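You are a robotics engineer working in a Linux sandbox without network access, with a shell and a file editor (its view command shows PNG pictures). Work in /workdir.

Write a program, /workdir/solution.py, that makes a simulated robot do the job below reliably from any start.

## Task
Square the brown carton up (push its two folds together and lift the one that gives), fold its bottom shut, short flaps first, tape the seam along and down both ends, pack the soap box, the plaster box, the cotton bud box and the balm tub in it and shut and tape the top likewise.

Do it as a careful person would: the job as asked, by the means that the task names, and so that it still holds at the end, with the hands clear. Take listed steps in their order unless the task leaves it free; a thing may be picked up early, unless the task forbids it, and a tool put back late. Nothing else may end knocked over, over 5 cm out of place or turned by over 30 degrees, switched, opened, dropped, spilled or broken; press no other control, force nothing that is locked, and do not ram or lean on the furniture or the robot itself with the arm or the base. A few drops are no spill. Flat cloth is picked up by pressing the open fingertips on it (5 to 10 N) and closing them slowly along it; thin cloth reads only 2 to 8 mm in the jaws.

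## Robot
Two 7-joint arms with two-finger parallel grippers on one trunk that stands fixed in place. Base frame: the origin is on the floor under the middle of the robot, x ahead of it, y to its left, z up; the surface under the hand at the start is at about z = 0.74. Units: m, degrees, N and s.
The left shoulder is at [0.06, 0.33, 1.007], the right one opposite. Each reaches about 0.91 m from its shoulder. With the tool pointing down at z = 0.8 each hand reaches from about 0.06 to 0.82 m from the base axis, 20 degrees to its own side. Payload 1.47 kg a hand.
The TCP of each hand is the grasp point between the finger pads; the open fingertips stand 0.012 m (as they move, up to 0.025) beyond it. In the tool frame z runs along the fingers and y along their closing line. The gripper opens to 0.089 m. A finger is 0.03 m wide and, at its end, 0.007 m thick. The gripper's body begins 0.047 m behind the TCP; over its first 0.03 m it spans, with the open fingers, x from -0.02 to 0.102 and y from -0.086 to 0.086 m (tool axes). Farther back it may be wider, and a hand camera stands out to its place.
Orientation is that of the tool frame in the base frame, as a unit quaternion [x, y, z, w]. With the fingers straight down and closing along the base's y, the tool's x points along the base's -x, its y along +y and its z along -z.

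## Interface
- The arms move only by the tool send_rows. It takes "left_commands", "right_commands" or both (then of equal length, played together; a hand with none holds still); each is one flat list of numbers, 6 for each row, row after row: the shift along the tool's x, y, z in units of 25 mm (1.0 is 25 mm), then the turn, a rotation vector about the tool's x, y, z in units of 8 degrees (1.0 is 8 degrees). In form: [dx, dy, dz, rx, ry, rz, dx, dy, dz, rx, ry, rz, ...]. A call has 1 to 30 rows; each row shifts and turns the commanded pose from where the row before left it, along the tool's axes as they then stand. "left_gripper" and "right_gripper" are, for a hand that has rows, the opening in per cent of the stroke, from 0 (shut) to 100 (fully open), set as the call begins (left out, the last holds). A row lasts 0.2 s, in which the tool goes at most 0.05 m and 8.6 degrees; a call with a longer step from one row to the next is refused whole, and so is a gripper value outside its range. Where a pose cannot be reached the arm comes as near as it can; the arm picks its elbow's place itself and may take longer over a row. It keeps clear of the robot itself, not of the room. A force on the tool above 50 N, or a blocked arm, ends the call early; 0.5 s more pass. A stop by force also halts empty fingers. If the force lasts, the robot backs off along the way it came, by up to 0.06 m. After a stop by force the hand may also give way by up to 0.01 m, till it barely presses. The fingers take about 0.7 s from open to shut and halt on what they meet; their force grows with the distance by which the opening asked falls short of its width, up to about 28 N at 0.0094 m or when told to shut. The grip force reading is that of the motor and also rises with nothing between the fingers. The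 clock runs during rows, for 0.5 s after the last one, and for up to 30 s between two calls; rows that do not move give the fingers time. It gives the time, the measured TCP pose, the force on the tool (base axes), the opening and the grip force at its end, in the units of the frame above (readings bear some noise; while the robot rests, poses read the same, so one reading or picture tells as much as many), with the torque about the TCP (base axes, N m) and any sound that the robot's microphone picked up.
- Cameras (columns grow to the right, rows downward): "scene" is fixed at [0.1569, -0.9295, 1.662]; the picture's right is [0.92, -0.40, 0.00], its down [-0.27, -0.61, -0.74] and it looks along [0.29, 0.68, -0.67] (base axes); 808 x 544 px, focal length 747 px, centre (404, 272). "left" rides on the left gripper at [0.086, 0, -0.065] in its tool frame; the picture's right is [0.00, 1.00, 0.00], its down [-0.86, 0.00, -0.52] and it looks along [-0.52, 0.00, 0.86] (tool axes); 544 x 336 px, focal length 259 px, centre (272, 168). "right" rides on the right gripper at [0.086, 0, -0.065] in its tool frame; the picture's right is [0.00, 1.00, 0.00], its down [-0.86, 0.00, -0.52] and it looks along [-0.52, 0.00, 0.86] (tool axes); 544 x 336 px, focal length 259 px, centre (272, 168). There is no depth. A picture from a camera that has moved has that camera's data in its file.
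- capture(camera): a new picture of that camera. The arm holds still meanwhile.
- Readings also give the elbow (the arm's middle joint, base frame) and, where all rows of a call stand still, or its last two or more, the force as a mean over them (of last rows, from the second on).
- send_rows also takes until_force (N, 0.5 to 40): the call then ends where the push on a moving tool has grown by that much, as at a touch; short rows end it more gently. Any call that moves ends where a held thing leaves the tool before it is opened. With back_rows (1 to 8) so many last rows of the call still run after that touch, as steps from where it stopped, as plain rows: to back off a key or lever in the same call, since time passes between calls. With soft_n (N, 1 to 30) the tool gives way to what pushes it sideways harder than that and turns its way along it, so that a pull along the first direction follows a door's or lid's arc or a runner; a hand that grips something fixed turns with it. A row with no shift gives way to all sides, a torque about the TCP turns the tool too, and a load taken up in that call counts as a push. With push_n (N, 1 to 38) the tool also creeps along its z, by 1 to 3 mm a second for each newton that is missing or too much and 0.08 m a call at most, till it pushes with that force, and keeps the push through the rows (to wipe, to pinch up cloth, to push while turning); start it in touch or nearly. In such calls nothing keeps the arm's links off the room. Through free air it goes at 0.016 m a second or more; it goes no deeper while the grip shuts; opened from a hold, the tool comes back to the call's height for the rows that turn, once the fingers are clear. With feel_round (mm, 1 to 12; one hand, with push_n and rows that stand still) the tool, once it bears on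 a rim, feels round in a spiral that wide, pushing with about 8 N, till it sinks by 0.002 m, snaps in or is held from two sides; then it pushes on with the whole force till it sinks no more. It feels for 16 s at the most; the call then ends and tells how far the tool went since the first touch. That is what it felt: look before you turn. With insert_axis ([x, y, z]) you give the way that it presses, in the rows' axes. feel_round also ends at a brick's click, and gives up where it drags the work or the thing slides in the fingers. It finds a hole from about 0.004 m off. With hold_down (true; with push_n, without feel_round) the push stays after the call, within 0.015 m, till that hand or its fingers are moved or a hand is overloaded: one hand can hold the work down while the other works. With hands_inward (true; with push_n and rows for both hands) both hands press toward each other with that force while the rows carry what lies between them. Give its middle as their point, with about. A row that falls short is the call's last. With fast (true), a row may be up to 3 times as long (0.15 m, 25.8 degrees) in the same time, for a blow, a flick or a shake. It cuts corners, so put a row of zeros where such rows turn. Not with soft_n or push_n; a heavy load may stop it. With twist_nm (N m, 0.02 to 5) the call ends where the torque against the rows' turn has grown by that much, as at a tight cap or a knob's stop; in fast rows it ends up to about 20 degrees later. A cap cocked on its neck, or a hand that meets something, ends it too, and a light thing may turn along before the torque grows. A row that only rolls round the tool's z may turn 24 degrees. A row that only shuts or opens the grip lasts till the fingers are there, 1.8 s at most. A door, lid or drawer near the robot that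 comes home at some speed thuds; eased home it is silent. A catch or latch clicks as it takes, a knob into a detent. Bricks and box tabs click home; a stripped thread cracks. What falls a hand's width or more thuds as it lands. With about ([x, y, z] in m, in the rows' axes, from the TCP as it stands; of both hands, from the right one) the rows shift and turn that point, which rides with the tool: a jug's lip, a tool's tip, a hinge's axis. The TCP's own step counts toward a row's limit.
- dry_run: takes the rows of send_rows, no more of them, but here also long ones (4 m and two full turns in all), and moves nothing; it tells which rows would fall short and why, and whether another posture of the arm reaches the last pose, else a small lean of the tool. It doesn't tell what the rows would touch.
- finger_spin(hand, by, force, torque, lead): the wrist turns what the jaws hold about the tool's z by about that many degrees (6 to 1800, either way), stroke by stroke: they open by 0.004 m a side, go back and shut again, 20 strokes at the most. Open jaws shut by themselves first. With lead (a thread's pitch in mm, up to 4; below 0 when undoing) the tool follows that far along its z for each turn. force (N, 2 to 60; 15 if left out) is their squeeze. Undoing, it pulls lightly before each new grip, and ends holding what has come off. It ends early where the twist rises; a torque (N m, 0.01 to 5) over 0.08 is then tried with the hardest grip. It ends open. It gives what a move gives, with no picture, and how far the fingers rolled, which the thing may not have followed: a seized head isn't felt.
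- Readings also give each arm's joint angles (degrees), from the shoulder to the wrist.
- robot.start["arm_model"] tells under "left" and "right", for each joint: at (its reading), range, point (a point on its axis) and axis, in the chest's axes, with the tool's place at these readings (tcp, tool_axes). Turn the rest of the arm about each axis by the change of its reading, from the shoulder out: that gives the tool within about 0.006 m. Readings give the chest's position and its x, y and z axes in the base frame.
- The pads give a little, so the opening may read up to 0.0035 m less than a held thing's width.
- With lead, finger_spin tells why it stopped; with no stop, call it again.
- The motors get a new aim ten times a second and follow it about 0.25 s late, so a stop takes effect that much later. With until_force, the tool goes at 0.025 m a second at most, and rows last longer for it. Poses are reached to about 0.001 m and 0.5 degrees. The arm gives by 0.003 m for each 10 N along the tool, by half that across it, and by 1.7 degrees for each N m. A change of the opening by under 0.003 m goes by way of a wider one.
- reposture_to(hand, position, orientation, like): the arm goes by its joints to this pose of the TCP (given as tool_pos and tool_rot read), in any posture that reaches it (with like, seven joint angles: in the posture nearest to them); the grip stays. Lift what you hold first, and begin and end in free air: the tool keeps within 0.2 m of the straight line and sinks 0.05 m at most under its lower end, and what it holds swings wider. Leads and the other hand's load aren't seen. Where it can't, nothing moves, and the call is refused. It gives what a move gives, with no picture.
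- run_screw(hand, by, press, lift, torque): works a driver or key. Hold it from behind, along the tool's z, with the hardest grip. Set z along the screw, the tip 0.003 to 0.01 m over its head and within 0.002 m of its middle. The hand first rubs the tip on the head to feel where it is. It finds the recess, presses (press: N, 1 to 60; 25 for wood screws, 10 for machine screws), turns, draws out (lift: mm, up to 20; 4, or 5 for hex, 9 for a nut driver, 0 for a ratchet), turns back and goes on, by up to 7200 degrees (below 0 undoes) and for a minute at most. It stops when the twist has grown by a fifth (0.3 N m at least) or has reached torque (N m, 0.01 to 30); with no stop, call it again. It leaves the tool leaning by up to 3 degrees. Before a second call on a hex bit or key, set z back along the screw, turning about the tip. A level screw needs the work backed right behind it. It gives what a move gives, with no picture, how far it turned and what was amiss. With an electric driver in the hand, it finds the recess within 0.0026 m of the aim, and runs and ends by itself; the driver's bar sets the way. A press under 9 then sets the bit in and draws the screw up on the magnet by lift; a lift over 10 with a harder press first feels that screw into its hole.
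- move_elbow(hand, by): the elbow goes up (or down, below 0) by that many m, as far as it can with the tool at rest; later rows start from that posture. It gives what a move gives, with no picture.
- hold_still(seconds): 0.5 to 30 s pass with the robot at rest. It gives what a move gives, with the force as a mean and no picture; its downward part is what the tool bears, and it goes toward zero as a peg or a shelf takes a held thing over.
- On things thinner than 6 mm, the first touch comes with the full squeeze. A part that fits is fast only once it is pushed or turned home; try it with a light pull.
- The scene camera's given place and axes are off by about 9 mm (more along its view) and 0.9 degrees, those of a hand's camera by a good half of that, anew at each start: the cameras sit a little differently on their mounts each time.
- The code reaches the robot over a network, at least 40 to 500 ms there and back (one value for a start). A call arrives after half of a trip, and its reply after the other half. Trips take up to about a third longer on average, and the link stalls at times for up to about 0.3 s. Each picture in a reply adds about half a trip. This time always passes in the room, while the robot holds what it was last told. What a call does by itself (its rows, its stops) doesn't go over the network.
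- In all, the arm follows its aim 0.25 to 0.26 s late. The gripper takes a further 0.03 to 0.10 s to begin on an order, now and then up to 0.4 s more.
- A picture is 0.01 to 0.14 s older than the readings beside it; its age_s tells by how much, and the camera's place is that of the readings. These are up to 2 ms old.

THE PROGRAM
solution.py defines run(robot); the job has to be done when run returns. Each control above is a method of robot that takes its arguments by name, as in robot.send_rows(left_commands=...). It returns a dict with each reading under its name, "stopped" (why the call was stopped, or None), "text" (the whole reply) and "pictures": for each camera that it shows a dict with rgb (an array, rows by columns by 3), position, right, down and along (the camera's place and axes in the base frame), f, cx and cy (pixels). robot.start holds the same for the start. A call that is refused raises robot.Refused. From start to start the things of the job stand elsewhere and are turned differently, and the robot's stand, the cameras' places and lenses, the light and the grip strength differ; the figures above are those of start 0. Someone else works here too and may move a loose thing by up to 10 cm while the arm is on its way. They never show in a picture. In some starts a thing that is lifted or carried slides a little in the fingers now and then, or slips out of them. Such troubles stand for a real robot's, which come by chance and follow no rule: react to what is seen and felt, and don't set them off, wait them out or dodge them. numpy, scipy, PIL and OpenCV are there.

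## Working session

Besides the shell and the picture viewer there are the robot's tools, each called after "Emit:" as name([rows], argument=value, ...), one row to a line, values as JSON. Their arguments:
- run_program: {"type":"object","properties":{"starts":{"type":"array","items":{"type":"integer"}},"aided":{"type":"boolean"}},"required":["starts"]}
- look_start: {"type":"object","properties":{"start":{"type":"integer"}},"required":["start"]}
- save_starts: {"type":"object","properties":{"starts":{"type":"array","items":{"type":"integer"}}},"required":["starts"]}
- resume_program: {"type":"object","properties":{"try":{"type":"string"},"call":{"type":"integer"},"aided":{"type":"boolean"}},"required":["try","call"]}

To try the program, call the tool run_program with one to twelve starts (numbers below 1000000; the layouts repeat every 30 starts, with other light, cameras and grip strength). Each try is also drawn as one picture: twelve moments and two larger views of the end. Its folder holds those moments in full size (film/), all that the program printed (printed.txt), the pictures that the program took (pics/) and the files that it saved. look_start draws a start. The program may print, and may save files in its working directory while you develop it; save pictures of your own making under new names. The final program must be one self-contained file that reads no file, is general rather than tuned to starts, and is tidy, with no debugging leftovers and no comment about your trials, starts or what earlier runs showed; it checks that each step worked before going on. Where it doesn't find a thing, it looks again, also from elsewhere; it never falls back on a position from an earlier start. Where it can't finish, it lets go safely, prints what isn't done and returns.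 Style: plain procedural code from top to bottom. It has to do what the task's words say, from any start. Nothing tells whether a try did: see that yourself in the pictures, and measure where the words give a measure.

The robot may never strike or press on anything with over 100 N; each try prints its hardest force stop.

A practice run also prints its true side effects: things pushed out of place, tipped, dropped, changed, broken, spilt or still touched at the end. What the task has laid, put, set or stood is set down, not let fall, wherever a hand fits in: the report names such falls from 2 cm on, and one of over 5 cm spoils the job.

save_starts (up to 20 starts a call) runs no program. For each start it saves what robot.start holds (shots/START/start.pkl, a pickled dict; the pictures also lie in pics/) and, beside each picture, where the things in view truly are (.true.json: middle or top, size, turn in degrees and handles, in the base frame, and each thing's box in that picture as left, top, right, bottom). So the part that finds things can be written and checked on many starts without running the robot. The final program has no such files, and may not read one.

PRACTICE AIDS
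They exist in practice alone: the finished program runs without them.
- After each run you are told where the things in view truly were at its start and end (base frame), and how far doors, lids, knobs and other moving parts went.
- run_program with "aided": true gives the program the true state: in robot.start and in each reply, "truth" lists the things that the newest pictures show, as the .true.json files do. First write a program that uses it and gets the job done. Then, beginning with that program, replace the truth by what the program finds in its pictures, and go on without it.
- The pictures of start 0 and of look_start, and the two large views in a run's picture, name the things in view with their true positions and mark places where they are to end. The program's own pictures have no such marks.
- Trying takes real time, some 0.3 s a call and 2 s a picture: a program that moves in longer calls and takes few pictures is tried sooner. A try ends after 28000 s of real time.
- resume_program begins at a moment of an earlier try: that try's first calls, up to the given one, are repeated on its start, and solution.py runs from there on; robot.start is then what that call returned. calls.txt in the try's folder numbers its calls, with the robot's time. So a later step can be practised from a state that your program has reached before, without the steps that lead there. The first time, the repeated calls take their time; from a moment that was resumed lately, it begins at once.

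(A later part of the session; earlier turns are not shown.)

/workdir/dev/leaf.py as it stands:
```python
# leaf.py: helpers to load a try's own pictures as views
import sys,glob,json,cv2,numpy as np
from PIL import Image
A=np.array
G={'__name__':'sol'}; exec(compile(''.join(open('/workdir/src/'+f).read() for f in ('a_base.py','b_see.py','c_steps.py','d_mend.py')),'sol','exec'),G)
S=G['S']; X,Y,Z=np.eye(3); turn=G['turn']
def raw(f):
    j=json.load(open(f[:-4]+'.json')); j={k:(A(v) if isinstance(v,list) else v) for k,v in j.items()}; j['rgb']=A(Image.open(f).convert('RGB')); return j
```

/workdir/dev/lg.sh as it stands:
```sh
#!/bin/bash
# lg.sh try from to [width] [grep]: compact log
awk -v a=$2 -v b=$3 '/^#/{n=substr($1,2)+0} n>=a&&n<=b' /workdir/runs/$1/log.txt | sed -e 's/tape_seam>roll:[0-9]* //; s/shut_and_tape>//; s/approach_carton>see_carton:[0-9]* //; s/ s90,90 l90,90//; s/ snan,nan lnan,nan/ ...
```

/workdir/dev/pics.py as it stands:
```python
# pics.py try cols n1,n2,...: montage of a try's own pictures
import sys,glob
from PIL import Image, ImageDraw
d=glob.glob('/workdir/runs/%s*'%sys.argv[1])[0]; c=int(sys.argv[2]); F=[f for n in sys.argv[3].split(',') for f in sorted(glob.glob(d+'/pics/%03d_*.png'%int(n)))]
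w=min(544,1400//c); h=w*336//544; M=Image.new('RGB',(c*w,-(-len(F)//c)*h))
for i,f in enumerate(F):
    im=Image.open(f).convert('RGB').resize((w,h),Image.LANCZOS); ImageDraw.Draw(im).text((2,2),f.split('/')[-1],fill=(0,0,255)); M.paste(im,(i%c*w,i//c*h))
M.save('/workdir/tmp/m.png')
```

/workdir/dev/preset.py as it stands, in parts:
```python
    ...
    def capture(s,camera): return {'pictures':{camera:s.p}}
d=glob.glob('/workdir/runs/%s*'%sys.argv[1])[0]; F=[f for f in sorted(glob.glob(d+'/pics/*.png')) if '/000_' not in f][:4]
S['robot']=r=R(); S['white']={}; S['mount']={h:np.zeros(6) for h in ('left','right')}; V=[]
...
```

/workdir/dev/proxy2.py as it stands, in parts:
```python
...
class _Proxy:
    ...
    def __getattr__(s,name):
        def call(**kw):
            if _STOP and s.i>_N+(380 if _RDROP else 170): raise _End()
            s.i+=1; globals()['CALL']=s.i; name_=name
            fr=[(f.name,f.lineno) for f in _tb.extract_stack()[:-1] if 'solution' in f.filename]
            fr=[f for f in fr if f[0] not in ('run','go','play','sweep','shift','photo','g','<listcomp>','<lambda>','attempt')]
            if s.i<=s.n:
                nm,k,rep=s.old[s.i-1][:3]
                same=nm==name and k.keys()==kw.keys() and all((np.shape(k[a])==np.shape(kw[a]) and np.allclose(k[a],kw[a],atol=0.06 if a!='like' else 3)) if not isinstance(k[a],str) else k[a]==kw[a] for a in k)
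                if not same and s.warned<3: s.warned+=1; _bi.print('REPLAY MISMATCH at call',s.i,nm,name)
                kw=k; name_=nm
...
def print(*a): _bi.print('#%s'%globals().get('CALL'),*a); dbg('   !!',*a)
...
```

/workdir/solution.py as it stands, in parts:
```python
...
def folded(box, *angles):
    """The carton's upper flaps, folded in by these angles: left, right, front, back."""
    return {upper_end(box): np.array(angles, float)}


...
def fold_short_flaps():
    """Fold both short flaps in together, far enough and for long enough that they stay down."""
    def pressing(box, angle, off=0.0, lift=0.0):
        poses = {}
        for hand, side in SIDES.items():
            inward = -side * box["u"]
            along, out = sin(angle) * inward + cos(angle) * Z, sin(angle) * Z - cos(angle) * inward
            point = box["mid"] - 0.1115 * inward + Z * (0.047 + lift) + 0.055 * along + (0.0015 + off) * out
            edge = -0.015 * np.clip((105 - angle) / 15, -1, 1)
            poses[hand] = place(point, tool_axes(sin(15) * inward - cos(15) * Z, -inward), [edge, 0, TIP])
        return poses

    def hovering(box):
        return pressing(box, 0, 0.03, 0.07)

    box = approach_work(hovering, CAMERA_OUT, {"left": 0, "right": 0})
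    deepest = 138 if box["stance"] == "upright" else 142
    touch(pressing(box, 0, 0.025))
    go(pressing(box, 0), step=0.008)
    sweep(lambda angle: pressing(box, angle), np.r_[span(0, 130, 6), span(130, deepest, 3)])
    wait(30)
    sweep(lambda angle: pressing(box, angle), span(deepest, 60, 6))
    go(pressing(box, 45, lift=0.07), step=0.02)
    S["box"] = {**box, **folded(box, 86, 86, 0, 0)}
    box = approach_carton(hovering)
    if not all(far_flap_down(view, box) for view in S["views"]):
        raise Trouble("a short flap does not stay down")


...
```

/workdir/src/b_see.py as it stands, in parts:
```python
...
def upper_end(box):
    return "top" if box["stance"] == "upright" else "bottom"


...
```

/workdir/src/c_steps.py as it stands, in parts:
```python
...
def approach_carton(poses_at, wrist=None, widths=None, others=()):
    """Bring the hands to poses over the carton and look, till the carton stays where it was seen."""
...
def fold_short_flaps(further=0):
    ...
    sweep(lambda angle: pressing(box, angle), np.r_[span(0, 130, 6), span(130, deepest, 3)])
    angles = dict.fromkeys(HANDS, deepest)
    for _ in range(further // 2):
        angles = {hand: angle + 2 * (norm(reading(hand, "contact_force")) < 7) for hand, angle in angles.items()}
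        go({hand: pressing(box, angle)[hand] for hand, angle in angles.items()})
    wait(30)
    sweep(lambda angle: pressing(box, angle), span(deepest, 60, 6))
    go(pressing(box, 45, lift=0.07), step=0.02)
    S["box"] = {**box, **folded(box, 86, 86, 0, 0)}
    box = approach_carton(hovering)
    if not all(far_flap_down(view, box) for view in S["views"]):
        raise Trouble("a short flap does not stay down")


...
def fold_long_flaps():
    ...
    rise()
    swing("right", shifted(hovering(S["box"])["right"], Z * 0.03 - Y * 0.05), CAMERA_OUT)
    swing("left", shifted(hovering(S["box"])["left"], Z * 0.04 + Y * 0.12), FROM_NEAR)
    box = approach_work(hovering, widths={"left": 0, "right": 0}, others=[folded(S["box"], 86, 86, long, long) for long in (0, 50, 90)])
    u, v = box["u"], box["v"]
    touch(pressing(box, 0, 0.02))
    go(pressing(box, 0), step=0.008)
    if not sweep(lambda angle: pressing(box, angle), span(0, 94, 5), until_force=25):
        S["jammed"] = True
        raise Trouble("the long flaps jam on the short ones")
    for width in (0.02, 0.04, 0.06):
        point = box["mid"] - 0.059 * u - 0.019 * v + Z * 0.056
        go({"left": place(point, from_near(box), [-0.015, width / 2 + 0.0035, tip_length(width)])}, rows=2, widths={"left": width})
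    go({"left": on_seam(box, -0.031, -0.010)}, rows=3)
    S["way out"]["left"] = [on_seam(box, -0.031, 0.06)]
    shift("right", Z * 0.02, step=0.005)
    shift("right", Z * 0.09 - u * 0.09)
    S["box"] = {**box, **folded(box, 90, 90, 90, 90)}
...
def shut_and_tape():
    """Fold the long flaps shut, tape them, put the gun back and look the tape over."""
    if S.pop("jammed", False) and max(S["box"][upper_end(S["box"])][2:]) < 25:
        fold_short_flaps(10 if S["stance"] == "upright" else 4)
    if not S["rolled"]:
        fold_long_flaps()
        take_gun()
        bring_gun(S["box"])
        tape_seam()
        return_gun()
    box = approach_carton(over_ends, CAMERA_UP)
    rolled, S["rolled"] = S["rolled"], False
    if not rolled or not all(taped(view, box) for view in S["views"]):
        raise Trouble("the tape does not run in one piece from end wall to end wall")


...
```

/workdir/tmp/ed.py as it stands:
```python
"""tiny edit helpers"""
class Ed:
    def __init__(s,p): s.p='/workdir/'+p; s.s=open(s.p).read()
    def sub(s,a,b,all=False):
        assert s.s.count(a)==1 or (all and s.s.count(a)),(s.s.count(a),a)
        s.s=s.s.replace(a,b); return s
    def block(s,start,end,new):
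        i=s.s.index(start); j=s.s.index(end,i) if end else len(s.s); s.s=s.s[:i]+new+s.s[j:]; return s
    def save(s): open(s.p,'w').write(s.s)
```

Emit:
resume_program(try="082_start245", call=400, aided=true)

```text
start 245: the program ran to its end; ended at 943 s after 183 calls; force stops 0; side effects: none; picture: runs/083_start245/film.png
truly, at the start (base frame, m): brown carton middle [0.571, -0.005, 0.742], turned -90.0 degrees; soap box middle [0.524, 0.305, 0.761], turned -90.0 degrees; brown carton inside top [0.526, -0.005, 0.818], turned -90.0 degrees; plaster box middle [0.524, 0.215, 0.759], turned -90.0 degrees; cotton bud box middle [0.646, 0.305, 0.763], turned -90.0 degrees; balm tub middle [0.646, 0.215, 0.762], turned -90.0 degrees; brown carton back bottom flap middle [0.482, -0.155, 0.751], turned to 0.0 degrees (shut 90.0, open 0.0); brown carton right bottom flap middle [0.486, -0.19, 0.744], turned to -0.0 degrees (shut 90.0, open 0.0); brown carton front bottom flap middle [0.482, -0.005, 0.742], turned to 0.0 degrees (shut 90.0, open 0.0); brown carton left bottom flap middle [0.486, 0.03, 0.748], turned to 0.0 degrees (shut 90.0, open 0.0); brown carton back wall middle [0.571, -0.155, 0.751], turned to 178.0 degrees (shut 90.0, open 0.0); brown carton right wall middle [0.571, -0.19, 0.744], turned to 2.0 degrees (shut 90.0, open 0.0); goods board middle [0.586, 0.26, 0.744], turned -90.0 degrees; brown carton left wall middle [0.571, 0.03, 0.748], turned to 2.0 degrees (shut 90.0, open 0.0); brown carton back top flap middle [0.66, -0.155, 0.751], turned to 0.0 degrees (shut 90.0, open 0.0); brown carton right top flap middle [0.656, -0.19, 0.744], turned to -0.0 degrees (shut 90.0, open 0.0)
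truly, at the end (base frame, m): brown carton middle [0.562, -0.083, 0.792], turned -91.0 degrees; soap box middle [0.532, -0.135, 0.762], turned -1.0 degrees; brown carton inside top [0.485, -0.081, 0.748], turned -91.0 degrees; plaster box middle [0.46, -0.138, 0.76], turned -3.0 degrees; cotton bud box middle [0.533, -0.031, 0.764], turned -178.0 degrees; balm tub middle [0.463, -0.035, 0.764], turned -174.0 degrees; brown carton back top flap middle [0.407, -0.084, 0.881], turned to -1.5 degrees (shut 90.0, open 0.0); brown carton right top flap middle [0.483, -0.196, 0.877], turned to 0.0 degrees (shut 90.0, open 0.0); brown carton front top flap middle [0.563, -0.083, 0.881], turned to -0.9 degrees (shut 90.0, open 0.0); brown carton left top flap middle [0.488, 0.028, 0.877], turned to -0.0 degrees (shut 90.0, open 0.0); brown carton back wall middle [0.408, -0.084, 0.792], turned to 91.9 degrees (shut 90.0, open 0.0); brown carton right wall middle [0.483, -0.196, 0.792], turned to 88.1 degrees (shut 90.0, open 0.0); brown carton right bottom flap middle [0.483, -0.157, 0.746], turned to 89.8 degrees (shut 90.0, open 0.0); brown carton back bottom flap middle [0.447, -0.085, 0.742], turned to 90.0 degrees (shut 90.0, open 0.0); brown carton left wall middle [0.488, 0.028, 0.792], turned to 88.1 degrees (shut 90.0, open 0.0); brown carton front bottom flap middle [0.524, -0.082, 0.742], turned to 90.1 degrees (shut 90.0, open 0.0)
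truly, parts that move: brown carton back bottom flap turns from 90 (shut) to 0 (open) degrees: 0 at the start, 0 to 90.3 on the way, 90 at the end; brown carton right bottom flap turns from 90 (shut) to 0 (open) degrees: -0 at the start, -0 to 142.1 on the way, 89.8 at the end; brown carton front bottom flap turns from 90 (shut) to 0 (open) degrees: 0 at the start, 0 to 90.3 on the way, 90.1 at the end; brown carton left bottom flap turns from 90 (shut) to 0 (open) degrees: 0 at the start, 0 to 142.2 on the way, 89.8 at the end; brown carton back wall turns from 90 (shut) to 0 (open) degrees: 178 at the start, 45 to 178 on the way, 91.9 at the end; brown carton right wall turns from 90 (shut) to 0 (open) degrees: 2 at the start, 2 to 135 on the way, 88.1 at the end; brown carton left wall turns from 90 (shut) to 0 (open) degrees: 2 at the start, 2 to 135 on the way, 88.1 at the end; brown carton back top flap turns from 90 (shut) to 0 (open) degrees: 0 at the start, -3.8 to 5.4 on the way, -1.5 at the end
Trouble: the flat carton is not to be seen
Trouble: the flat carton is not to be seen
Trouble: the flat carton is not to be seen
Trouble: the flat carton is not to be seen
Trouble: the flat carton is not to be seen
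Trouble: the flat carton is not to be seen
Trouble: the flat carton is not to be seen
Trouble: the flat carton is not to be seen
Trouble: the flat carton is not to be seen
Trouble: the flat carton is not to be seen
Not done: find the carton, square the carton, stand it bottom up, fold the bottom's short flaps, shut and tape the bottom, lay it on its side, stand it upright, pack the soap box, pack the plaster box, pack the cotton bud box, pack the balm tub, fold the top's short flaps, shut and tape the top
```

```bash
cd /workdir; ls runs/082_start245/pics/*.png | head -16 | xargs -n1 basename | tr '\n' ' '; sed -n 26,45p src/c_steps.py; head -30 runs/082_start245/calls.txt | tr '\n' ';'; python dev/pics.py 082_start245 4 $(ls runs/082_start245/pics/*.png | head -11 | tail -8 | xargs -n1 basename | cut -c1-3 | sed 's/^0*//' | paste -sd,)
```

```text
000_left.png 000_right.png 000_scene.png 006_right.png 012_left.png 016_right.png 019_left.png 023_right.png 026_left.png 029_left.png 030_right.png 037_left.png 038_right.png 070_left.png 071_right.png 073_left.png def survey():
    """Find the flat carton, learn from it how the cameras sit, and pick the place to work at."""
    for x in (0.47, 0.56, 0.42):
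        S["mount"] = {hand: np.zeros(6) for hand in HANDS}
        views = [look_down("right", x, -0.17), look_down("left", x, 0.26)]
        flat = {"u": Y, "v": X, "angle": 2.0, "stance": "lying", "bottom": np.zeros(4), "top": np.zeros(4)}
        box = carton_in(views[:1], [{**flat, "mid": spot} for spot in blobs(views[0], coloured(views[0], "card"), TABLE + 0.007)], 42, 0.03)
        if box:
            go({hand: camera_pose(box["mid"] + 0.17 * side * Y, -Z, 0.38, turn(Z, -70 * side) @ -X) for hand, side in SIDES.items()})
            box = calibrate(views + [photo(hand) for hand in HANDS], box)
        if box:
            x, y = front_wall(box)[:2]
            S.update(box=box, work=np.array([max(0.405, x - 0.087), max(-0.135, y - 0.155), TABLE]))
            S.update(back=np.array([x + 0.185, y - 0.05, TABLE]), shelf=np.array([x + 0.19, y - 0.235, 1.245]))
            S["leaflet"] = board(leaning(S["back"], 0), 0.27)
            S["home"] = (np.array([x + 0.08, y - 0.40, TABLE + GUN_HALF]), np.eye(3))
            return
    raise Trouble("the flat carton is not to be seen")


1 2.0 s reposture_to;2 3.9 s reposture_to;3 5.9 s reposture_to;4 7.2 s send_rows;5 7.3 s capture;6 9.2 s reposture_to;7 11.1 s reposture_to;8 12.9 s reposture_to;9 14.3 s send_rows;10 14.3 s capture;11 16.3 s reposture_to;12 17.7 s send_rows;13 17.8 s capture;14 19.0 s reposture_to;15 20.4 s send_rows;16 20.4 s capture;17 22.5 s reposture_to;18 23.9 s send_rows;19 23.9 s capture;20 25.4 s reposture_to;21 26.7 s send_rows;22 26.8 s capture;23 30.4 s send_rows;24 30.5 s capture;25 30.6 s capture;26 33.7 s reposture_to;27 35.3 s reposture_to;28 37.0 s reposture_to;29 38.6 s reposture_to;30 40.9 s send_rows;
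```

View /workdir/tmp/m.png

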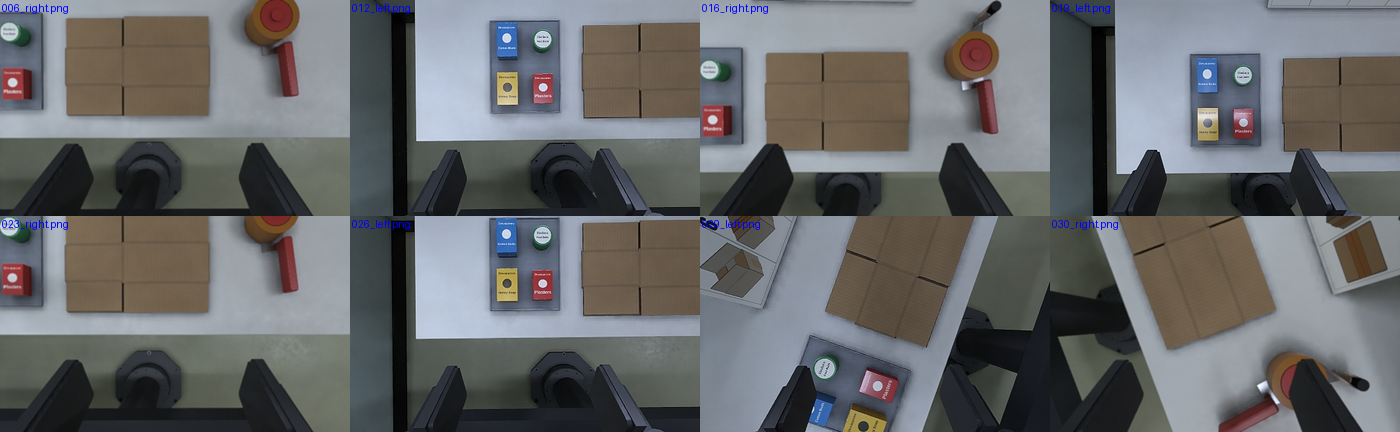

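```bash
cd /workdir; sed -i "s/if '\/000_' not in f\]\[:4\]/if '\/000_' not in f][int(__import__('os').environ.get('SKIP',0)):][:4]/" dev/preset.py; SKIP=4 STOP="'check_hold'" python dev/preset.py 082_start245 'preset("upright", 90., None, 11, 13)' && sed -i "s/_STOP and s.i>_N+(380 if _RDROP else 170)/_STOP and s.i>_N+110/" solution.py; grep -n "^_DROP\|^_SRC\|^    preset" solution.py; grep -n "def carton_in" -A32 src/b_see.py; grep -n "def calibrate" -A26 src/b_see.py; grep -n "^def fit" -A42 src/b_see.py
```

```text
0.5714813962475407 -0.005454217722364235 [ 0.64733875 -0.42582109  0.769     ] 8.115624190143286
1735:    preset("upright", 90., None, 11, 13)
1757:_SRC=None; _N=0
1758:_DROP=None; _STOP='check_hold'; _RDROP=None
229:def carton_in(views, boxes, least, reach=0.12):
230-    """The carton as one of the boxes, shifted by up to the reach."""
231-    steps = np.arange(-reach, reach + 0.001, 0.03)
232-    guesses = [nudge_box(box, np.r_[x, y, yaw, np.zeros(5)]) for box, x, y, yaw in product(boxes, steps, steps, (-25, 0, 25))]
233-    return locate(carton_sights(views), nudge_box, boxes + guesses, [0.02, 0.02, 10, 5, 4, 4, 4, 4], least * len(views))
234-
235-
236-def see_carton(hands, others=()):
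237-    """Look at the carton. The others are further ways that it may be by now."""
238-    views = [photo(hand) for hand in hands]
239-    box = carton_in(views, [S["box"]] + [nudge_box({**S["box"], **other}, np.zeros(8)) for other in others], 27)
240-    if box is None:
241-        raise Trouble("the carton is not where it should be")
242-    S["box"], S["views"] = box, views
243-    return box
244-
245-
246-def calibrate(views, box):
247-    """Fit the carton and the mounts of both cameras together. Returns the carton, or None where the views disagree."""
248-    def nudge(guess, by):
249-        S["mount"] = {"left": by[8:14], "right": by[14:]}
250-        return nudge_box(guess, by)
251-
252-    for _ in range(2):
253-        box, merit = fit(carton_sights(views), nudge, box, [0.02, 0.02, 10, 5, 4, 4, 4, 4] + 2 * (3 * [0.005] + 3 * [0.6]))
254-    S['q']=round(merit)
255-    return box if merit > 60 * len(views) else None
256-
257-
258-def far_flap_down(view, box):
259-    """Whether a camera over one end of the carton sees past the other end, where a short flap would stand."""
260-    up, down = (silhouette(view, carton_shape({**box, **folded(box, short, short, *box[upper_end(box)][2:])})) for short in (10, 86))
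261-    gun = silhouette(view, gun_shape(S["home"]))
246:def calibrate(views, box):
247-    """Fit the carton and the mounts of both cameras together. Returns the carton, or None where the views disagree."""
248-    def nudge(guess, by):
249-        S["mount"] = {"left": by[8:14], "right": by[14:]}
250-        return nudge_box(guess, by)
251-
252-    for _ in range(2):
253-        box, merit = fit(carton_sights(views), nudge, box, [0.02, 0.02, 10, 5, 4, 4, 4, 4] + 2 * (3 * [0.005] + 3 * [0.6]))
254-    S['q']=round(merit)
255-    return box if merit > 60 * len(views) else None
256-
257-
258-def far_flap_down(view, box):
259-    """Whether a camera over one end of the carton sees past the other end, where a short flap would stand."""
260-    up, down = (silhouette(view, carton_shape({**box, **folded(box, short, short, *box[upper_end(box)][2:])})) for short in (10, 86))
261-    gun = silhouette(view, gun_shape(S["home"]))
262-    window = (cv2.erode(np.uint8(up & ~down & ~gun), np.ones((5, 5))) > 0) & ~view["black"]
263-    return (window & coloured(view, "card")).sum() <= 0.7 * window.sum()
264-
265-
266-def taped(view, box):
267-    """Whether the tape's track differs from the card beside it, down the end wall that faces the camera and along the near half of the seam."""
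268-    end = SIDES[view["hand"]] * box["u"]
269-    spots = [(HALF_L * end - Z * depth, 0.055) for depth in (0.012, 0.022, 0.032)] + [(s * end, 0.035) for s in (0.1, 0.075, 0.05, 0.025)]
270-    across = np.outer([-0.013, -0.007, 0.007, 0.013, -0.046, -0.038, 0.038, 0.046], box["v"])
271-    # Where the tape mirrors a lamp, it differs in shade instead of in tint.
272-    tint = cv2.blur(np.dstack([view["tint"], 0.25 * view["shade"]]), (3, 3))
178:def fit(sights, nudge, guess, spread):
179-    """Nudge a guess, by about the spread, till its outlines lie on the edges that the pictures show.
180-
181-    A sight is a view, the evidence in it and a function that gives the shape for a guess.
182-    Returns the fitted guess and its merit: the points of the outline that agree, times their share of those in plain sight."""
183-    spread, moved = np.array(spread, float), np.zeros(len(spread))
184-
185-    def misses(moved):
186-        state = nudge(guess, moved * spread)
187-        return np.concatenate([((project(view, weights @ np.vstack(shape(state))) - target) * normals).sum(1)
188-                               for view, shape, weights, normals, target in marks] + [np.zeros(0)])
189-
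190-    for reach in (24, 14, 8, 5, 4, 4):
191-        marks, plain, state = [], 0, nudge(guess, moved * spread)
192-        for view, field, shape in sights:
193-            weights, normals = outline(view, shape(state))
194-            if len(weights):
195-                at = project(view, weights @ np.vstack(shape(state)))
196-                offsets, visible = edges(field, at, normals, reach)
197-                found = np.isfinite(offsets)
198-                marks.append((view, shape, weights[found], normals[found], (at + offsets[:, None] * normals)[found]))
199-                plain += (found | visible).sum()
200-        miss, step = misses(moved), np.zeros(len(spread))
201-        slopes = np.column_stack([misses(moved + 0.01 * d) - miss for d in np.eye(len(spread))]) / 0.01
202-        for _ in range(6):
203-            weighted = slopes.T / (reach ** 2 + 9 * (miss + slopes @ step) ** 2)
204-            step = -np.linalg.solve(weighted @ slopes + np.eye(len(spread)), weighted @ miss + moved)
205-        moved += step
206-    agree = int((np.abs(misses(moved)) < 2).sum())
207-    return nudge(guess, moved * spread), agree ** 2 / max(plain, 1)
208-
209-
210-def locate(sights, nudge, guesses, spread, least):
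211-    """Fit the first guess, which is favoured, and those that cover most of the thing's colour. Returns the best fit, or None where it does not convince."""
212-    if not guesses:
213-        return None
214-    ranked = sorted(guesses[1:], key=lambda guess: -sum(field[silhouette(view, shape(guess))].sum() for view, field, shape in sights))
215-    fits = [fit(sights, nudge, guess, spread) for guess in guesses[:1] + ranked[:8]]
216-    best = np.argmax([merit * (1.08 if k == 0 else 1) for k, (_, merit) in enumerate(fits)])
217-    found, merit = fit(sights, nudge, fits[best][0], spread)
218-    S['q']=round(merit)
219-    return found if merit >= least else None
220-
```

Emit:
resume_program(try="082_start245", call=400, aided=true)

```text
start 245: the program ran to its end; ended at 846 s after 42 calls; force stops 0; side effects: carton back top is still touched; carton front top is still touched; picture: runs/084_start245/film.png
truly, at the start (base frame, m): brown carton middle [0.571, -0.005, 0.742], turned -90.0 degrees; soap box middle [0.524, 0.305, 0.761], turned -90.0 degrees; brown carton inside top [0.526, -0.005, 0.818], turned -90.0 degrees; plaster box middle [0.524, 0.215, 0.759], turned -90.0 degrees; cotton bud box middle [0.646, 0.305, 0.763], turned -90.0 degrees; balm tub middle [0.646, 0.215, 0.762], turned -90.0 degrees; brown carton back bottom flap middle [0.482, -0.155, 0.751], turned to 0.0 degrees (shut 90.0, open 0.0); brown carton right bottom flap middle [0.486, -0.19, 0.744], turned to -0.0 degrees (shut 90.0, open 0.0); brown carton front bottom flap middle [0.482, -0.005, 0.742], turned to 0.0 degrees (shut 90.0, open 0.0); brown carton left bottom flap middle [0.486, 0.03, 0.748], turned to 0.0 degrees (shut 90.0,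 open 0.0); brown carton back wall middle [0.571, -0.155, 0.751], turned to 178.0 degrees (shut 90.0, open 0.0); brown carton right wall middle [0.571, -0.19, 0.744], turned to 2.0 degrees (shut 90.0, open 0.0); goods board middle [0.586, 0.26, 0.744], turned -90.0 degrees; brown carton left wall middle [0.571, 0.03, 0.748], turned to 2.0 degrees (shut 90.0, open 0.0); brown carton back top flap middle [0.66, -0.155, 0.751], turned to 0.0 degrees (shut 90.0, open 0.0); brown carton right top flap middle [0.656, -0.19, 0.744], turned to -0.0 degrees (shut 90.0, open 0.0)
truly, at the end (base frame, m): brown carton middle [0.563, -0.088, 0.792], turned -91.0 degrees; soap box middle [0.534, -0.14, 0.762], turned -1.0 degrees; brown carton inside top [0.486, -0.087, 0.748], turned -91.0 degrees; plaster box middle [0.463, -0.14, 0.76], turned -4.0 degrees; cotton bud box middle [0.532, -0.035, 0.764], turned -180.0 degrees; balm tub middle [0.462, -0.037, 0.764], turned -176.0 degrees; brown carton back top flap middle [0.447, -0.086, 0.843], turned to 90.3 degrees (shut 90.0, open 0.0); brown carton right top flap middle [0.485, -0.16, 0.839], turned to 90.0 degrees (shut 90.0, open 0.0); brown carton front top flap middle [0.525, -0.087, 0.843], turned to 90.3 degrees (shut 90.0, open 0.0); brown carton back wall middle [0.409, -0.086, 0.792], turned to 90.2 degrees (shut 90.0, open 0.0); brown carton left top flap middle [0.488, -0.013, 0.839], turned to 90.0 degrees (shut 90.0, open 0.0); brown carton right wall middle [0.484, -0.199, 0.792], turned to 89.8 degrees (shut 90.0, open 0.0); brown carton back bottom flap middle [0.447, -0.086, 0.742], turned to 90.0 degrees (shut 90.0, open 0.0); brown carton front bottom flap middle [0.525, -0.087, 0.742], turned to 90.0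 degrees (shut 90.0, open 0.0); brown carton left bottom flap middle [0.488, -0.013, 0.745], turned to 89.7 degrees (shut 90.0, open 0.0); brown carton left wall middle [0.488, 0.025, 0.792], turned to 89.8 degrees (shut 90.0, open 0.0)
truly, parts that move: brown carton back bottom flap turns from 90 (shut) to 0 (open) degrees: 0 at the start, 0 to 90 on the way, 90 at the end; brown carton right bottom flap turns from 90 (shut) to 0 (open) degrees: -0 at the start, -0 to 89.8 on the way, 89.7 at the end; brown carton front bottom flap turns from 90 (shut) to 0 (open) degrees: 0 at the start, 0 to 90.1 on the way, 90 at the end; brown carton left bottom flap turns from 90 (shut) to 0 (open) degrees: 0 at the start, 0 to 89.8 on the way, 89.7 at the end; brown carton back wall turns from 90 (shut) to 0 (open) degrees: 178 at the start, 90.2 to 178 on the way, 90.2 at the end; brown carton right wall turns from 90 (shut) to 0 (open) degrees: 2 at the start, 2 to 89.8 on the way, 89.8 at the end; brown carton left wall turns from 90 (shut) to 0 (open) degrees: 2 at the start, 2 to 89.8 on the way, 89.8 at the end; brown carton back top flap turns from 90 (shut) to 0 (open) degrees: 0 at the start, -1.5 to 90.3 on the way, 90.3 at the end
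#None Trouble: preset
stopped early
calls 42
```

```bash
cd /workdir; bash dev/lg.sh 084_start245 1 200 210 "fold_|!!|=carton|check_hold"
```

```text
#10 find_carton>look_down:710 PIC right =carton B[485,-84,792] y-1 W88 up f-1,0,-1,-2 q255
#16 PIC right =carton B[485,-86,792] y-1 W88 up f-1,1,-2,-2 q238
#17 fold_short_flaps>touch:320 t773 L[490,72,914] F[1,0,0] w0 R[480,-243,917] F[0,0,-1] w0
#18 broken>fold_short_flaps:883 t774 L[489,47,914] F[1,1,-1] w0 R[482,-219,915] F[1,-1,0] w0 B[485,-84,792] y-1 W88 up s3,0 l-1,-2
#19 broken>fold_short_flaps:884 t780 L[486,-23,828] F[1,-2,0] w0 R[485,-150,828] F[1,3,1] w0 B[487,-86,792] y-0 W88 up s135,136 l-1,-2
#20 fold_short_flaps>wait:267 t810 L[486,-22,827] F[-1,-2,2] w0 R[485,-151,827] F[2,2,0] w0 B[487,-86,792] y-0 W88 up s137,137 l-1,-1
#21 broken>fold_short_flaps:890 t814 L[486,0,888] F[-1,0,-1] w0 R[483,-172,888] F[0,0,0] w0 B[487,-86,792] y-0 W88 up s83,83 l-1,-1
#22 broken>fold_short_flaps:891 t815 L[487,10,969] F[0,1,0] w0 R[481,-180,970] F[-1,0,0] w0
#23 fold_short_flaps>approach_carton:698 t816 L[488,78,984] F[0,0,0] w0 R[481,-250,984] F[0,0,0] w0
#25 PIC right =carton B[486,-88,792] y-0 W88 up f86,86,-2,-2 q221
#26 fold_long_flaps>rise:304 t819 L[488,77,1000] F[-1,0,0] w0 R[481,-250,1000] F[0,-1,0] w0
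#27 fold_long_flaps>swing:279 t820 R[594,-227,1035] F[0,0,1] w0 q7,5,-7,105,32,64,76
#28 fold_long_flaps>swing:279 t822 L[481,71,1026] F[-1,0,0] w0 q37,-14,0,132,-28,39,95
#29 fold_long_flaps>swing:279 t823 L[368,-18,1045] F[0,-1,0] w0 q48,-27,1,149,-72,17,83
#32 PIC right =carton B[486,-88,792] y0 W88 up f86,86,-1,-2 q197
#33 fold_long_flaps>touch:320 t831 L[371,-142,936] F[1,-1,0] w0 R[596,-177,932] F[0,0,0] w0
#34 fold_long_flaps:932 t832 L[390,-140,935] F[0,0,0] w0 R[574,-177,934] F[0,0,-1] w0 B[487,-86,792] y-0 W88 up s83,83 l1,1
#35 fold_long_flaps:933 t837 L[460,-140,871] F[1,-1,4] w0 R[507,-177,873] F[-2,-1,4] w0 B[486,-87,792] y-1 W90 up soa[534,-140,762] y-1 t0 bud[532,-35,764] y-180 t0 bal[461,-37,764] y-175 t0
#36 fold_long_flaps:938 t838 L[463,-132,877] F[-2,-2,4] w20 R[507,-177,873] F[-2,0,4] w0 B[486,-87,792] y-1 W90 up s90,90 l90,85
#37 fold_long_flaps:938 t839 L[468,-124,877] F[-1,-1,3] w40 R[507,-177,873] F[-2,-1,4] w0 B[486,-87,792] y-1 W90 up s90,90 l90,84
#38 fold_long_flaps:938 t840 L[474,-116,877] F[-2,-3,4] w60 R[507,-177,873] F[-2,0,4] w0 B[486,-87,792] y-1 W90 up s90,90 l90,82
#39 fold_long_flaps:939 t841 L[477,-116,868] F[-4,2,11] w61 R[507,-177,873] F[0,0,5] w0 B[486,-87,792] y-1 W90 up
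#40 fold_long_flaps:941 t844 L[477,-116,868] F[-5,2,12] w61 R[507,-178,889] F[0,0,1] w0
#41 fold_long_flaps:942 t846 L[477,-116,868] F[-5,2,12] w61 R[506,-268,981] F[0,0,0] w0
#42 fold_long_flaps>see_carton:561 PIC right =carton B[485,-90,792] y-1 W90 up f90,90,90,90 q58
```

```bash
cd /workdir; sed -i 's/deepest = 138 if box/deepest = (138 if further else 133) if box/' solution.py; grep -n "deepest = " solution.py; cat > tmp/q.py <<'EOF'
exec(open('/workdir/dev/leaf.py').read())
import time
class R:
    def capture(s,camera): return {'pictures':{camera:s.p}}
flat={"u":Y,"v":X,"angle":2.0,"stance":"lying","bottom":np.zeros(4),"top":np.zeros(4)}
for d in sorted(glob.glob('/workdir/runs/%s*'%sys.argv[1])):
    F=[f for f in sorted(glob.glob(d+'/pics/*.png')) if '/000_' not in f][:int(sys.argv[2])]
    S['robot']=r=R(); S['white']={}; S['mount']={h:np.zeros(6) for h in ('left','right')}; o=[]
    for f in F:
        r.p=raw(f); v=G['photo'](f.split('_')[-1][:-4]); S['q']=None
        b=G['carton_in']([v],[{**flat,"mid":s} for s in G['blobs'](v,G['coloured'](v,'card'),.747)],0,.03)
        o.append((f.split('/')[-1][:5],S['q'],b and np.round(G['front_wall'](b)[:2],3).tolist(),b and round(b['angle'])))
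    print(d[-3:],o,flush=True)
EOF
timeout 100 python tmp/q.py 082_start245 8
```

```text
881:    deepest = (138 if further else 133) if box["stance"] == "upright" else 142
245 [('006_r', 41, [0.577, -0.001], 2), ('012_l', 106, [0.566, -0.005], 2), ('016_r', 40, [0.579, -0.0], 2), ('019_l', 97, [0.566, -0.005], 2), ('023_r', 51, [0.578, -0.001], 2), ('026_l', 114, [0.565, -0.004], 2), ('029_l', 153, [0.567, -0.001], 2), ('030_r', 84, [0.561, -0.0], 2)]
```

Emit:
resume_program(try="082_start245", call=400, aided=true)

```text
start 245: the program ran to its end; ended at 939 s after 82 calls; force stops 0; side effects: carton back top is still touched; carton front top is still touched; picture: runs/085_start245/film.png
truly, at the start (base frame, m): brown carton middle [0.571, -0.005, 0.742], turned -90.0 degrees; soap box middle [0.524, 0.305, 0.761], turned -90.0 degrees; brown carton inside top [0.526, -0.005, 0.818], turned -90.0 degrees; plaster box middle [0.524, 0.215, 0.759], turned -90.0 degrees; cotton bud box middle [0.646, 0.305, 0.763], turned -90.0 degrees; balm tub middle [0.646, 0.215, 0.762], turned -90.0 degrees; brown carton back bottom flap middle [0.482, -0.155, 0.751], turned to 0.0 degrees (shut 90.0, open 0.0); brown carton right bottom flap middle [0.486, -0.19, 0.744], turned to -0.0 degrees (shut 90.0, open 0.0); brown carton front bottom flap middle [0.482, -0.005, 0.742], turned to 0.0 degrees (shut 90.0, open 0.0); brown carton left bottom flap middle [0.486, 0.03, 0.748], turned to 0.0 degrees (shut 90.0, open 0.0); brown carton back wall middle [0.571, -0.155, 0.751], turned to 178.0 degrees (shut 90.0, open 0.0); brown carton right wall middle [0.571, -0.19, 0.744], turned to 2.0 degrees (shut 90.0, open 0.0); goods board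 middle [0.586, 0.26, 0.744], turned -90.0 degrees; brown carton left wall middle [0.571, 0.03, 0.748], turned to 2.0 degrees (shut 90.0, open 0.0); brown carton back top flap middle [0.66, -0.155, 0.751], turned to 0.0 degrees (shut 90.0, open 0.0); brown carton right top flap middle [0.656, -0.19, 0.744], turned to -0.0 degrees (shut 90.0, open 0.0)
truly, at the end (base frame, m): brown carton middle [0.579, -0.101, 0.792], turned -94.0 degrees; soap box middle [0.547, -0.152, 0.762], turned -5.0 degrees; brown carton inside top [0.502, -0.096, 0.748], turned -94.0 degrees; plaster box middle [0.476, -0.148, 0.76], turned -8.0 degrees; cotton bud box middle [0.551, -0.047, 0.764], turned 177.0 degrees; balm tub middle [0.481, -0.045, 0.764], turned -179.0 degrees; brown carton back top flap middle [0.464, -0.093, 0.843], turned to 90.3 degrees (shut 90.0, open 0.0); brown carton right top flap middle [0.497, -0.169, 0.839], turned to 90.0 degrees (shut 90.0, open 0.0); brown carton front top flap middle [0.541, -0.098, 0.843], turned to 90.3 degrees (shut 90.0, open 0.0); brown carton left top flap middle [0.508, -0.022, 0.839], turned to 90.0 degrees (shut 90.0, open 0.0); brown carton back wall middle [0.426, -0.09, 0.792], turned to 90.1 degrees (shut 90.0, open 0.0); brown carton right wall middle [0.494, -0.207, 0.792], turned to 89.9 degrees (shut 90.0, open 0.0); brown carton back bottom flap middle [0.464, -0.093, 0.742], turned to 90.0 degrees (shut 90.0, open 0.0); brown carton front bottom flap middle [0.541, -0.098, 0.742], turned to 90.0 degrees (shut 90.0, open 0.0); brown carton left wall middle [0.51, 0.016, 0.792], turned to 89.9 degrees (shut 90.0, open 0.0); brown carton left bottom flap middle [0.508, -0.022, 0.745], turned to 89.7 degrees (shut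 90.0, open 0.0)
truly, parts that move: brown carton back bottom flap turns from 90 (shut) to 0 (open) degrees: 0 at the start, 0 to 90 on the way, 90 at the end; brown carton right bottom flap turns from 90 (shut) to 0 (open) degrees: -0 at the start, -0 to 89.8 on the way, 89.7 at the end; brown carton front bottom flap turns from 90 (shut) to 0 (open) degrees: 0 at the start, 0 to 90.1 on the way, 90 at the end; brown carton left bottom flap turns from 90 (shut) to 0 (open) degrees: 0 at the start, 0 to 89.8 on the way, 89.7 at the end; brown carton back wall turns from 90 (shut) to 0 (open) degrees: 178 at the start, 90.1 to 178 on the way, 90.1 at the end; brown carton right wall turns from 90 (shut) to 0 (open) degrees: 2 at the start, 2 to 89.9 on the way, 89.9 at the end; brown carton left wall turns from 90 (shut) to 0 (open) degrees: 2 at the start, 2 to 89.9 on the way, 89.9 at the end; brown carton back top flap turns from 90 (shut) to 0 (open) degrees: 0 at the start, -1.5 to 90.3 on the way, 90.3 at the end
#None Trouble: preset
#35 Trouble: the long flaps jam on the short ones
stopped early
calls 82
```

```bash
cd /workdir; bash dev/lg.sh 085_start245 19 200 200 "fold_s|fold_long_flaps:93[23]|!!|=carton|check_hold"
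```

```text
#19 broken>fold_short_flaps:884 t780 L[486,-26,832] F[2,-2,1] w0 R[485,-146,832] F[0,0,2] w0 B[486,-86,792] y-0 W88 up s130,130 l-1,-2
#20 fold_short_flaps>wait:267 t810 L[486,-25,830] F[0,-3,0] w0 B[486,-86,792] y-0 W88 up s132,132 l-1,-1
#21 broken>fold_short_flaps:890 t813 L[487,0,888] F[0,0,-1] w0 R[483,-171,888] F[-1,0,0] w0 B[486,-86,792] y-0 W88 up s80,80 l-1,-1
#22 broken>fold_short_flaps:891 t815 L[487,10,968] F[0,0,0] w0 R[482,-180,969] F[-1,1,0] w0
#23 fold_short_flaps>approach_carton:698 t816 L[488,78,984] F[0,0,-1] w0 R[482,-251,984] F[1,0,0] w0
#25 PIC right =carton B[486,-88,792] y-0 W88 up f86,86,-2,-2 q228
#32 PIC right =carton B[485,-88,792] y0 W88 up f86,86,-1,-3 q190
#34 fold_long_flaps:932 t831 L[390,-140,934] F[0,0,1] w0 R[574,-176,934] F[1,0,0] w0 B[486,-86,792] y-0 W88 up s80,80 l0,1
#35 fold_long_flaps:933 t834 L[410,-141,931] F[-5,3,3] w0 R[550,-186,933] F[4,-2,-1] w0 B[487,-92,792] y-3 W90 up s80,80 l16,17 soa[534,-146,762] y-3 t0 pla[463,-144,760] y-6 t0 bud[534,-42,764] y178 
#45 find_carton>look_down:710 PIC right =carton B[501,-95,792] y-3 W90 up f86,86,4,6 q239
#51 PIC right =carton B[501,-97,792] y-3 W90 up f86,86,3,5 q207
#52 fold_short_flaps>touch:320 t860 L[510,60,914] F[-1,0,0] w0 R[493,-255,916] F[0,1,0] w0
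#53 fold_short_flaps:883 t862 L[508,36,914] F[0,0,0] w0 R[494,-231,916] F[0,-1,0] w0
#54 fold_short_flaps:884 t868 L[504,-32,827] F[-1,-2,2] w0 R[497,-162,827] F[1,2,1] w0 B[501,-95,792] y-3 W90 up s136,139 l4,5
#55 fold_short_flaps:888 t868 L[505,-30,826] F[-1,-1,2] w0 R[497,-163,826] F[-1,3,0] w0 B[501,-94,792] y-3 W90 up s138,141 l4,5
#56 fold_short_flaps:888 t869 L[505,-30,825] F[-2,-3,2] w0 R[497,-165,824] F[0,2,1] w0 B[501,-94,792] y-3 W90 up s139,143 l4,5
#57 fold_short_flaps:888 t870 L[504,-29,825] F[-1,-6,2] w0 R[497,-165,824] F[-1,4,4] w0 B[501,-95,792] y-3 W90 up s139,144 l4,5
#58 fold_short_flaps:888 t871 L[504,-29,825] F[-3,-4,5] w0 R[497,-165,824] F[1,7,2] w0
#59 fold_short_flaps:888 t871 L[505,-29,825] F[-4,-6,6] w0 R[497,-165,824] F[1,7,2] w0 B[501,-95,792] y-4 W90 up s139,144 l4,5
#60 fold_short_flaps>wait:267 t902 L[505,-29,825] F[-2,-7,5] w0 R[497,-165,824] F[1,7,3] w0
#61 fold_short_flaps:890 t905 L[506,-11,887] F[0,0,1] w0 R[496,-183,888] F[0,0,1] w0 B[501,-95,792] y-4 W90 up s84,87 l4,5
#62 fold_short_flaps:891 t907 L[505,-2,970] F[1,-1,1] w0 R[495,-191,969] F[0,-1,0] w0
#63 fold_short_flaps>approach_carton:698 t908 L[507,67,983] F[0,0,0] w0 R[494,-261,984] F[0,0,1] w0
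#65 PIC right =carton B[501,-97,792] y-3 W90 up f86,86,3,5 q225
#72 PIC right =carton B[501,-96,792] y-3 W90 up f86,86,4,4 q207
#74 fold_long_flaps:932 t926 L[401,-143,935] F[0,0,-1] w0 R[584,-189,935] F[0,0,0] w0
#75 fold_long_flaps:933 t931 L[472,-146,871] F[0,-2,4] w0 R[516,-185,874] F[-1,0,5] w0 B[500,-95,792] y-4 W90 up s90,90 l89,90
#82 fold_long_flaps>see_carton:561 PIC right =carton B[501,-98,792] y-4 W90 up f90,90,90,90 q74
```

```bash
cd /workdir; grep -h "=calibr" runs/0[5-8]*/log.txt | grep -o "q[0-9]*$" | tr -d q | sort -n | uniq | head -12 | tr '\n' ' '; echo; for d in runs/0[5-8]*/log.txt; do grep -m1 "=carton" $d | grep -o "q[0-9]*$"; done | tr -d q | sort -n | head -12 | tr '\n' ' '; echo
cat > tmp/e2.py <<'EOF'
import sys; sys.path.insert(0,'/workdir/tmp')
from ed import Ed
Ed('src/c_steps.py').sub('''        S["jammed"] = True
''','''        # While the hands are still far apart, there is room to get at the short flaps again.
        S["refold"] = (S["right"][0] - S["left"][0]) @ v > 0.085
''').sub('''    if S.pop("jammed", False) and max(S["box"][upper_end(S["box"])][2:]) < 25:
''','''    if S.pop("refold", False):
''').sub('''TABLE + 0.007)], 42, 0.03)''','''TABLE + 0.007)], 27, 0.03)''').save()
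EOF
python tmp/e2.py; diff old/src_082/c_steps.py src/c_steps.py; grep -n jammed src/*.py
cat > tmp/q2.py <<'EOF'
exec(open('/workdir/dev/leaf.py').read())
class R:
    def capture(s,camera): return {'pictures':{camera:s.p}}
flat={"u":Y,"v":X,"angle":2.0,"stance":"lying","bottom":np.zeros(4),"top":np.zeros(4)}
d=glob.glob('/workdir/runs/082_start245')[0]
F=[f for f in sorted(glob.glob(d+'/pics/*.png')) if '/000_' not in f]
for idx in ([0,1,6,7],[2,3,6,7],[4,5,6,7]):
    S['robot']=r=R(); S['white']={}; S['mount']={h:np.zeros(6) for h in ('left','right')}; V=[]
    for i in idx: r.p=raw(F[i]); V.append(G['photo'](F[i].split('_')[-1][:-4]))
    b=G['carton_in'](V[:1],[{**flat,"mid":s} for s in G['blobs'](V[0],G['coloured'](V[0],'card'),.747)],27,.03)
    b=G['calibrate'](V,b); print(S['q'],G['front_wall'](b),{h:np.round(m*[1e3,1e3,1e3,1,1,1],1).tolist() for h,m in S['mount'].items()})
# the looks after the first jams
box=dict(mid=A([.49,-.09,.7925]),u=Y,v=X,angle=90.,stance='upright',bottom=np.full(4,90.),top=A([86.,86,0,0]))
for pair in ((470,474),(489,493),(508,512)):
    V=[]
    for f in F:
        if int(f.split('/')[-1][:3]) in pair: r.p=raw(f); V.append(G['photo'](f.split('_')[-1][:-4]))
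    if len(V)<2: print('none',pair); continue
    oth=[{}]+[{"stance":s} for s in G['STANCES']]+[G['folded'](box,s,s,l,l) for s,l in ((0,0),(85,0),(85,50),(90,90))]
    b=G['carton_in'](V,[G['nudge_box']({**box,**o},np.zeros(8)) for o in oth],45,.09); print(pair,S['q'],b and (b['mid'].round(3),b['top'].round()))
print([f.split('/')[-1][:5] for f in F if 455<int(f.split('/')[-1][:3])<530])
EOF
timeout 150 python tmp/q2.py
```

```text
477 486 488 490 492 493 494 496 497 498 501 502 
37 59 64 79 79 80 81 82 84 84 86 89 
32c32
<         box = carton_in(views[:1], [{**flat, "mid": spot} for spot in blobs(views[0], coloured(views[0], "card"), TABLE + 0.007)], 42, 0.03)
---
>         box = carton_in(views[:1], [{**flat, "mid": spot} for spot in blobs(views[0], coloured(views[0], "card"), TABLE + 0.007)], 27, 0.03)
176,177c176,179
< def fold_short_flaps():
<     """Fold both short flaps in together, far enough and for long enough that they stay down."""
---
> def fold_short_flaps(further=0):
>     """Fold both short flaps in together, far enough and for long enough that they stay down.
> 
>     They then go on by up to further degrees, each until it rests on something."""
195a198,201
>     angles = dict.fromkeys(HANDS, deepest)
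>     for _ in range(further // 2):
>         angles = {hand: angle + 2 * (norm(reading(hand, "contact_force")) < 7) for hand, angle in angles.items()}
>         go({hand: pressing(box, angle)[hand] for hand, angle in angles.items()})
241c247,248
<         S["jammed"] = True
---
>         # While the hands are still far apart, there is room to get at the short flaps again.
>         S["refold"] = (S["right"][0] - S["left"][0]) @ v > 0.085
477,478c484,485
<     if S.pop("jammed", False) and max(S["box"][upper_end(S["box"])][2:]) < 25:
<         fold_short_flaps()
---
>     if S.pop("refold", False):
>         fold_short_flaps(10 if S["stance"] == "upright" else 4)
558 [ 0.57171787 -0.00560015  0.74      ] {'left': [-1.3, -3.2, -5.6, 0.3, -0.1, 0.3], 'right': [3.7, 0.6, 9.5, -0.5, 0.5, 0.1]}
528 [ 0.57174627 -0.00548474  0.74      ] {'left': [-1.8, -3.3, -6.3, 0.3, 0.0, 0.3], 'right': [3.2, 0.9, 9.1, -0.4, 0.6, 0.1]}
506 [ 0.5714814  -0.00545422  0.74      ] {'left': [-0.7, -3.2, -5.4, 0.3, -0.1, 0.3], 'right': [3.0, 0.3, 9.3, -0.5, 0.6, -0.0]}
none (470, 474)
none (489, 493)
none (508, 512)
['460_l', '461_r', '471_l', '474_r', '479_l', '480_r', '490_l', '494_r', '498_l', '499_r', '510_l', '514_r', '519_l', '520_r']
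```

```bash
cd /workdir; sed -i 's/((470,474),(489,493),(508,512))/((471,474),(490,494),(510,514))/; s/for idx in (\[0,1,6,7\],\[2,3,6,7\],\[4,5,6,7\]):/for idx in ([4,5,6,7],):/' tmp/q2.py; timeout 100 python tmp/q2.py | sed -n 2,4p; bash dev/final.sh; diff old/final_082.py solution.py; python -m py_compile solution.py && cp solution.py old/final_086.py && cp -r src old/src_086
```

```text
(471, 474) 283 (array([ 0.49 , -0.086,  0.792]), array([85., 85., 51., 50.]))
(490, 494) 187 (array([ 0.5  , -0.092,  0.792]), array([85., 85., 50., 50.]))
(510, 514) 173 (array([ 0.501, -0.096,  0.792]), array([85., 85., 50., 50.]))
unused: []
reach_in {'fingers'}
1722 lines, longest 156 over 140: 15
713c713
<         box = carton_in(views[:1], [{**flat, "mid": spot} for spot in blobs(views[0], coloured(views[0], "card"), TABLE + 0.007)], 42, 0.03)
---
>         box = carton_in(views[:1], [{**flat, "mid": spot} for spot in blobs(views[0], coloured(views[0], "card"), TABLE + 0.007)], 27, 0.03)
857,858c857,860
< def fold_short_flaps():
<     """Fold both short flaps in together, far enough and for long enough that they stay down."""
---
> def fold_short_flaps(further=0):
>     """Fold both short flaps in together, far enough and for long enough that they stay down.
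> 
>     They then go on by up to further degrees, each until it rests on something."""
876a879,882
>     angles = dict.fromkeys(HANDS, deepest)
>     for _ in range(further // 2):
>         angles = {hand: angle + 2 * (norm(reading(hand, "contact_force")) < 7) for hand, angle in angles.items()}
>         go({hand: pressing(box, angle)[hand] for hand, angle in angles.items()})
922c928,929
<         S["jammed"] = True
---
>         # While the hands are still far apart, there is room to get at the short flaps again.
>         S["refold"] = (S["right"][0] - S["left"][0]) @ v > 0.085
1158,1159c1165,1166
<     if S.pop("jammed", False) and max(S["box"][upper_end(S["box"])][2:]) < 25:
<         fold_short_flaps()
---
>     if S.pop("refold", False):
>         fold_short_flaps(10 if S["stance"] == "upright" else 4)
```

```bash
cd /workdir; cat > tmp/e3.py <<'EOF'
import sys; sys.path.insert(0,'/workdir/tmp')
from ed import Ed
Ed('src/c_steps.py').sub('''        # While the hands are still far apart, there is room to get at the short flaps again.
        S["refold"] = (S["right"][0] - S["left"][0]) @ v > 0.085
''','''        # While the hands are still far apart, the long flaps spring back enough to get at the short ones again.
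        if (S["right"][0] - S["left"][0]) @ v > 0.085:
            S.update(refold=True, box={**box, **folded(box, 86, 86, 12, 12)})
''').sub('''    S["box"] = {**box, **folded(box, 86, 86, 0, 0)}
    box = approach_carton(hovering)''','''    S["box"] = {**box, **folded(box, 86, 86, *box[upper_end(box)][2:])}
    box = approach_carton(hovering)''').save()
EOF
python tmp/e3.py; grep -n "def folded" -A5 src/*.py; SKIP=4 STOP="'check_hold'" python dev/preset.py 082_start245 'preset("upright", 90., None, 11, 13)' && sed -i "s/_STOP and s.i>_N+(380 if _RDROP else 170)/_STOP and s.i>_N+130/; s/deepest = 138 if box/deepest = (138 if further else 135.5) if box/" solution.py; grep -n "deepest = " solution.py
```

```text
src/b_see.py:81:def folded(box, *angles):
src/b_see.py-82-    """The carton's upper flaps, folded in by these angles: left, right, front, back."""
src/b_see.py-83-    return {upper_end(box): np.array(angles, float)}
src/b_see.py-84-
src/b_see.py-85-
src/b_see.py-86-def nudge_box(box, by):
0.5714813962475407 -0.005454217722364235 [ 0.64733875 -0.42582109  0.769     ] 8.115624190143286
881:    deepest = (138 if further else 135.5) if box["stance"] == "upright" else 142
```

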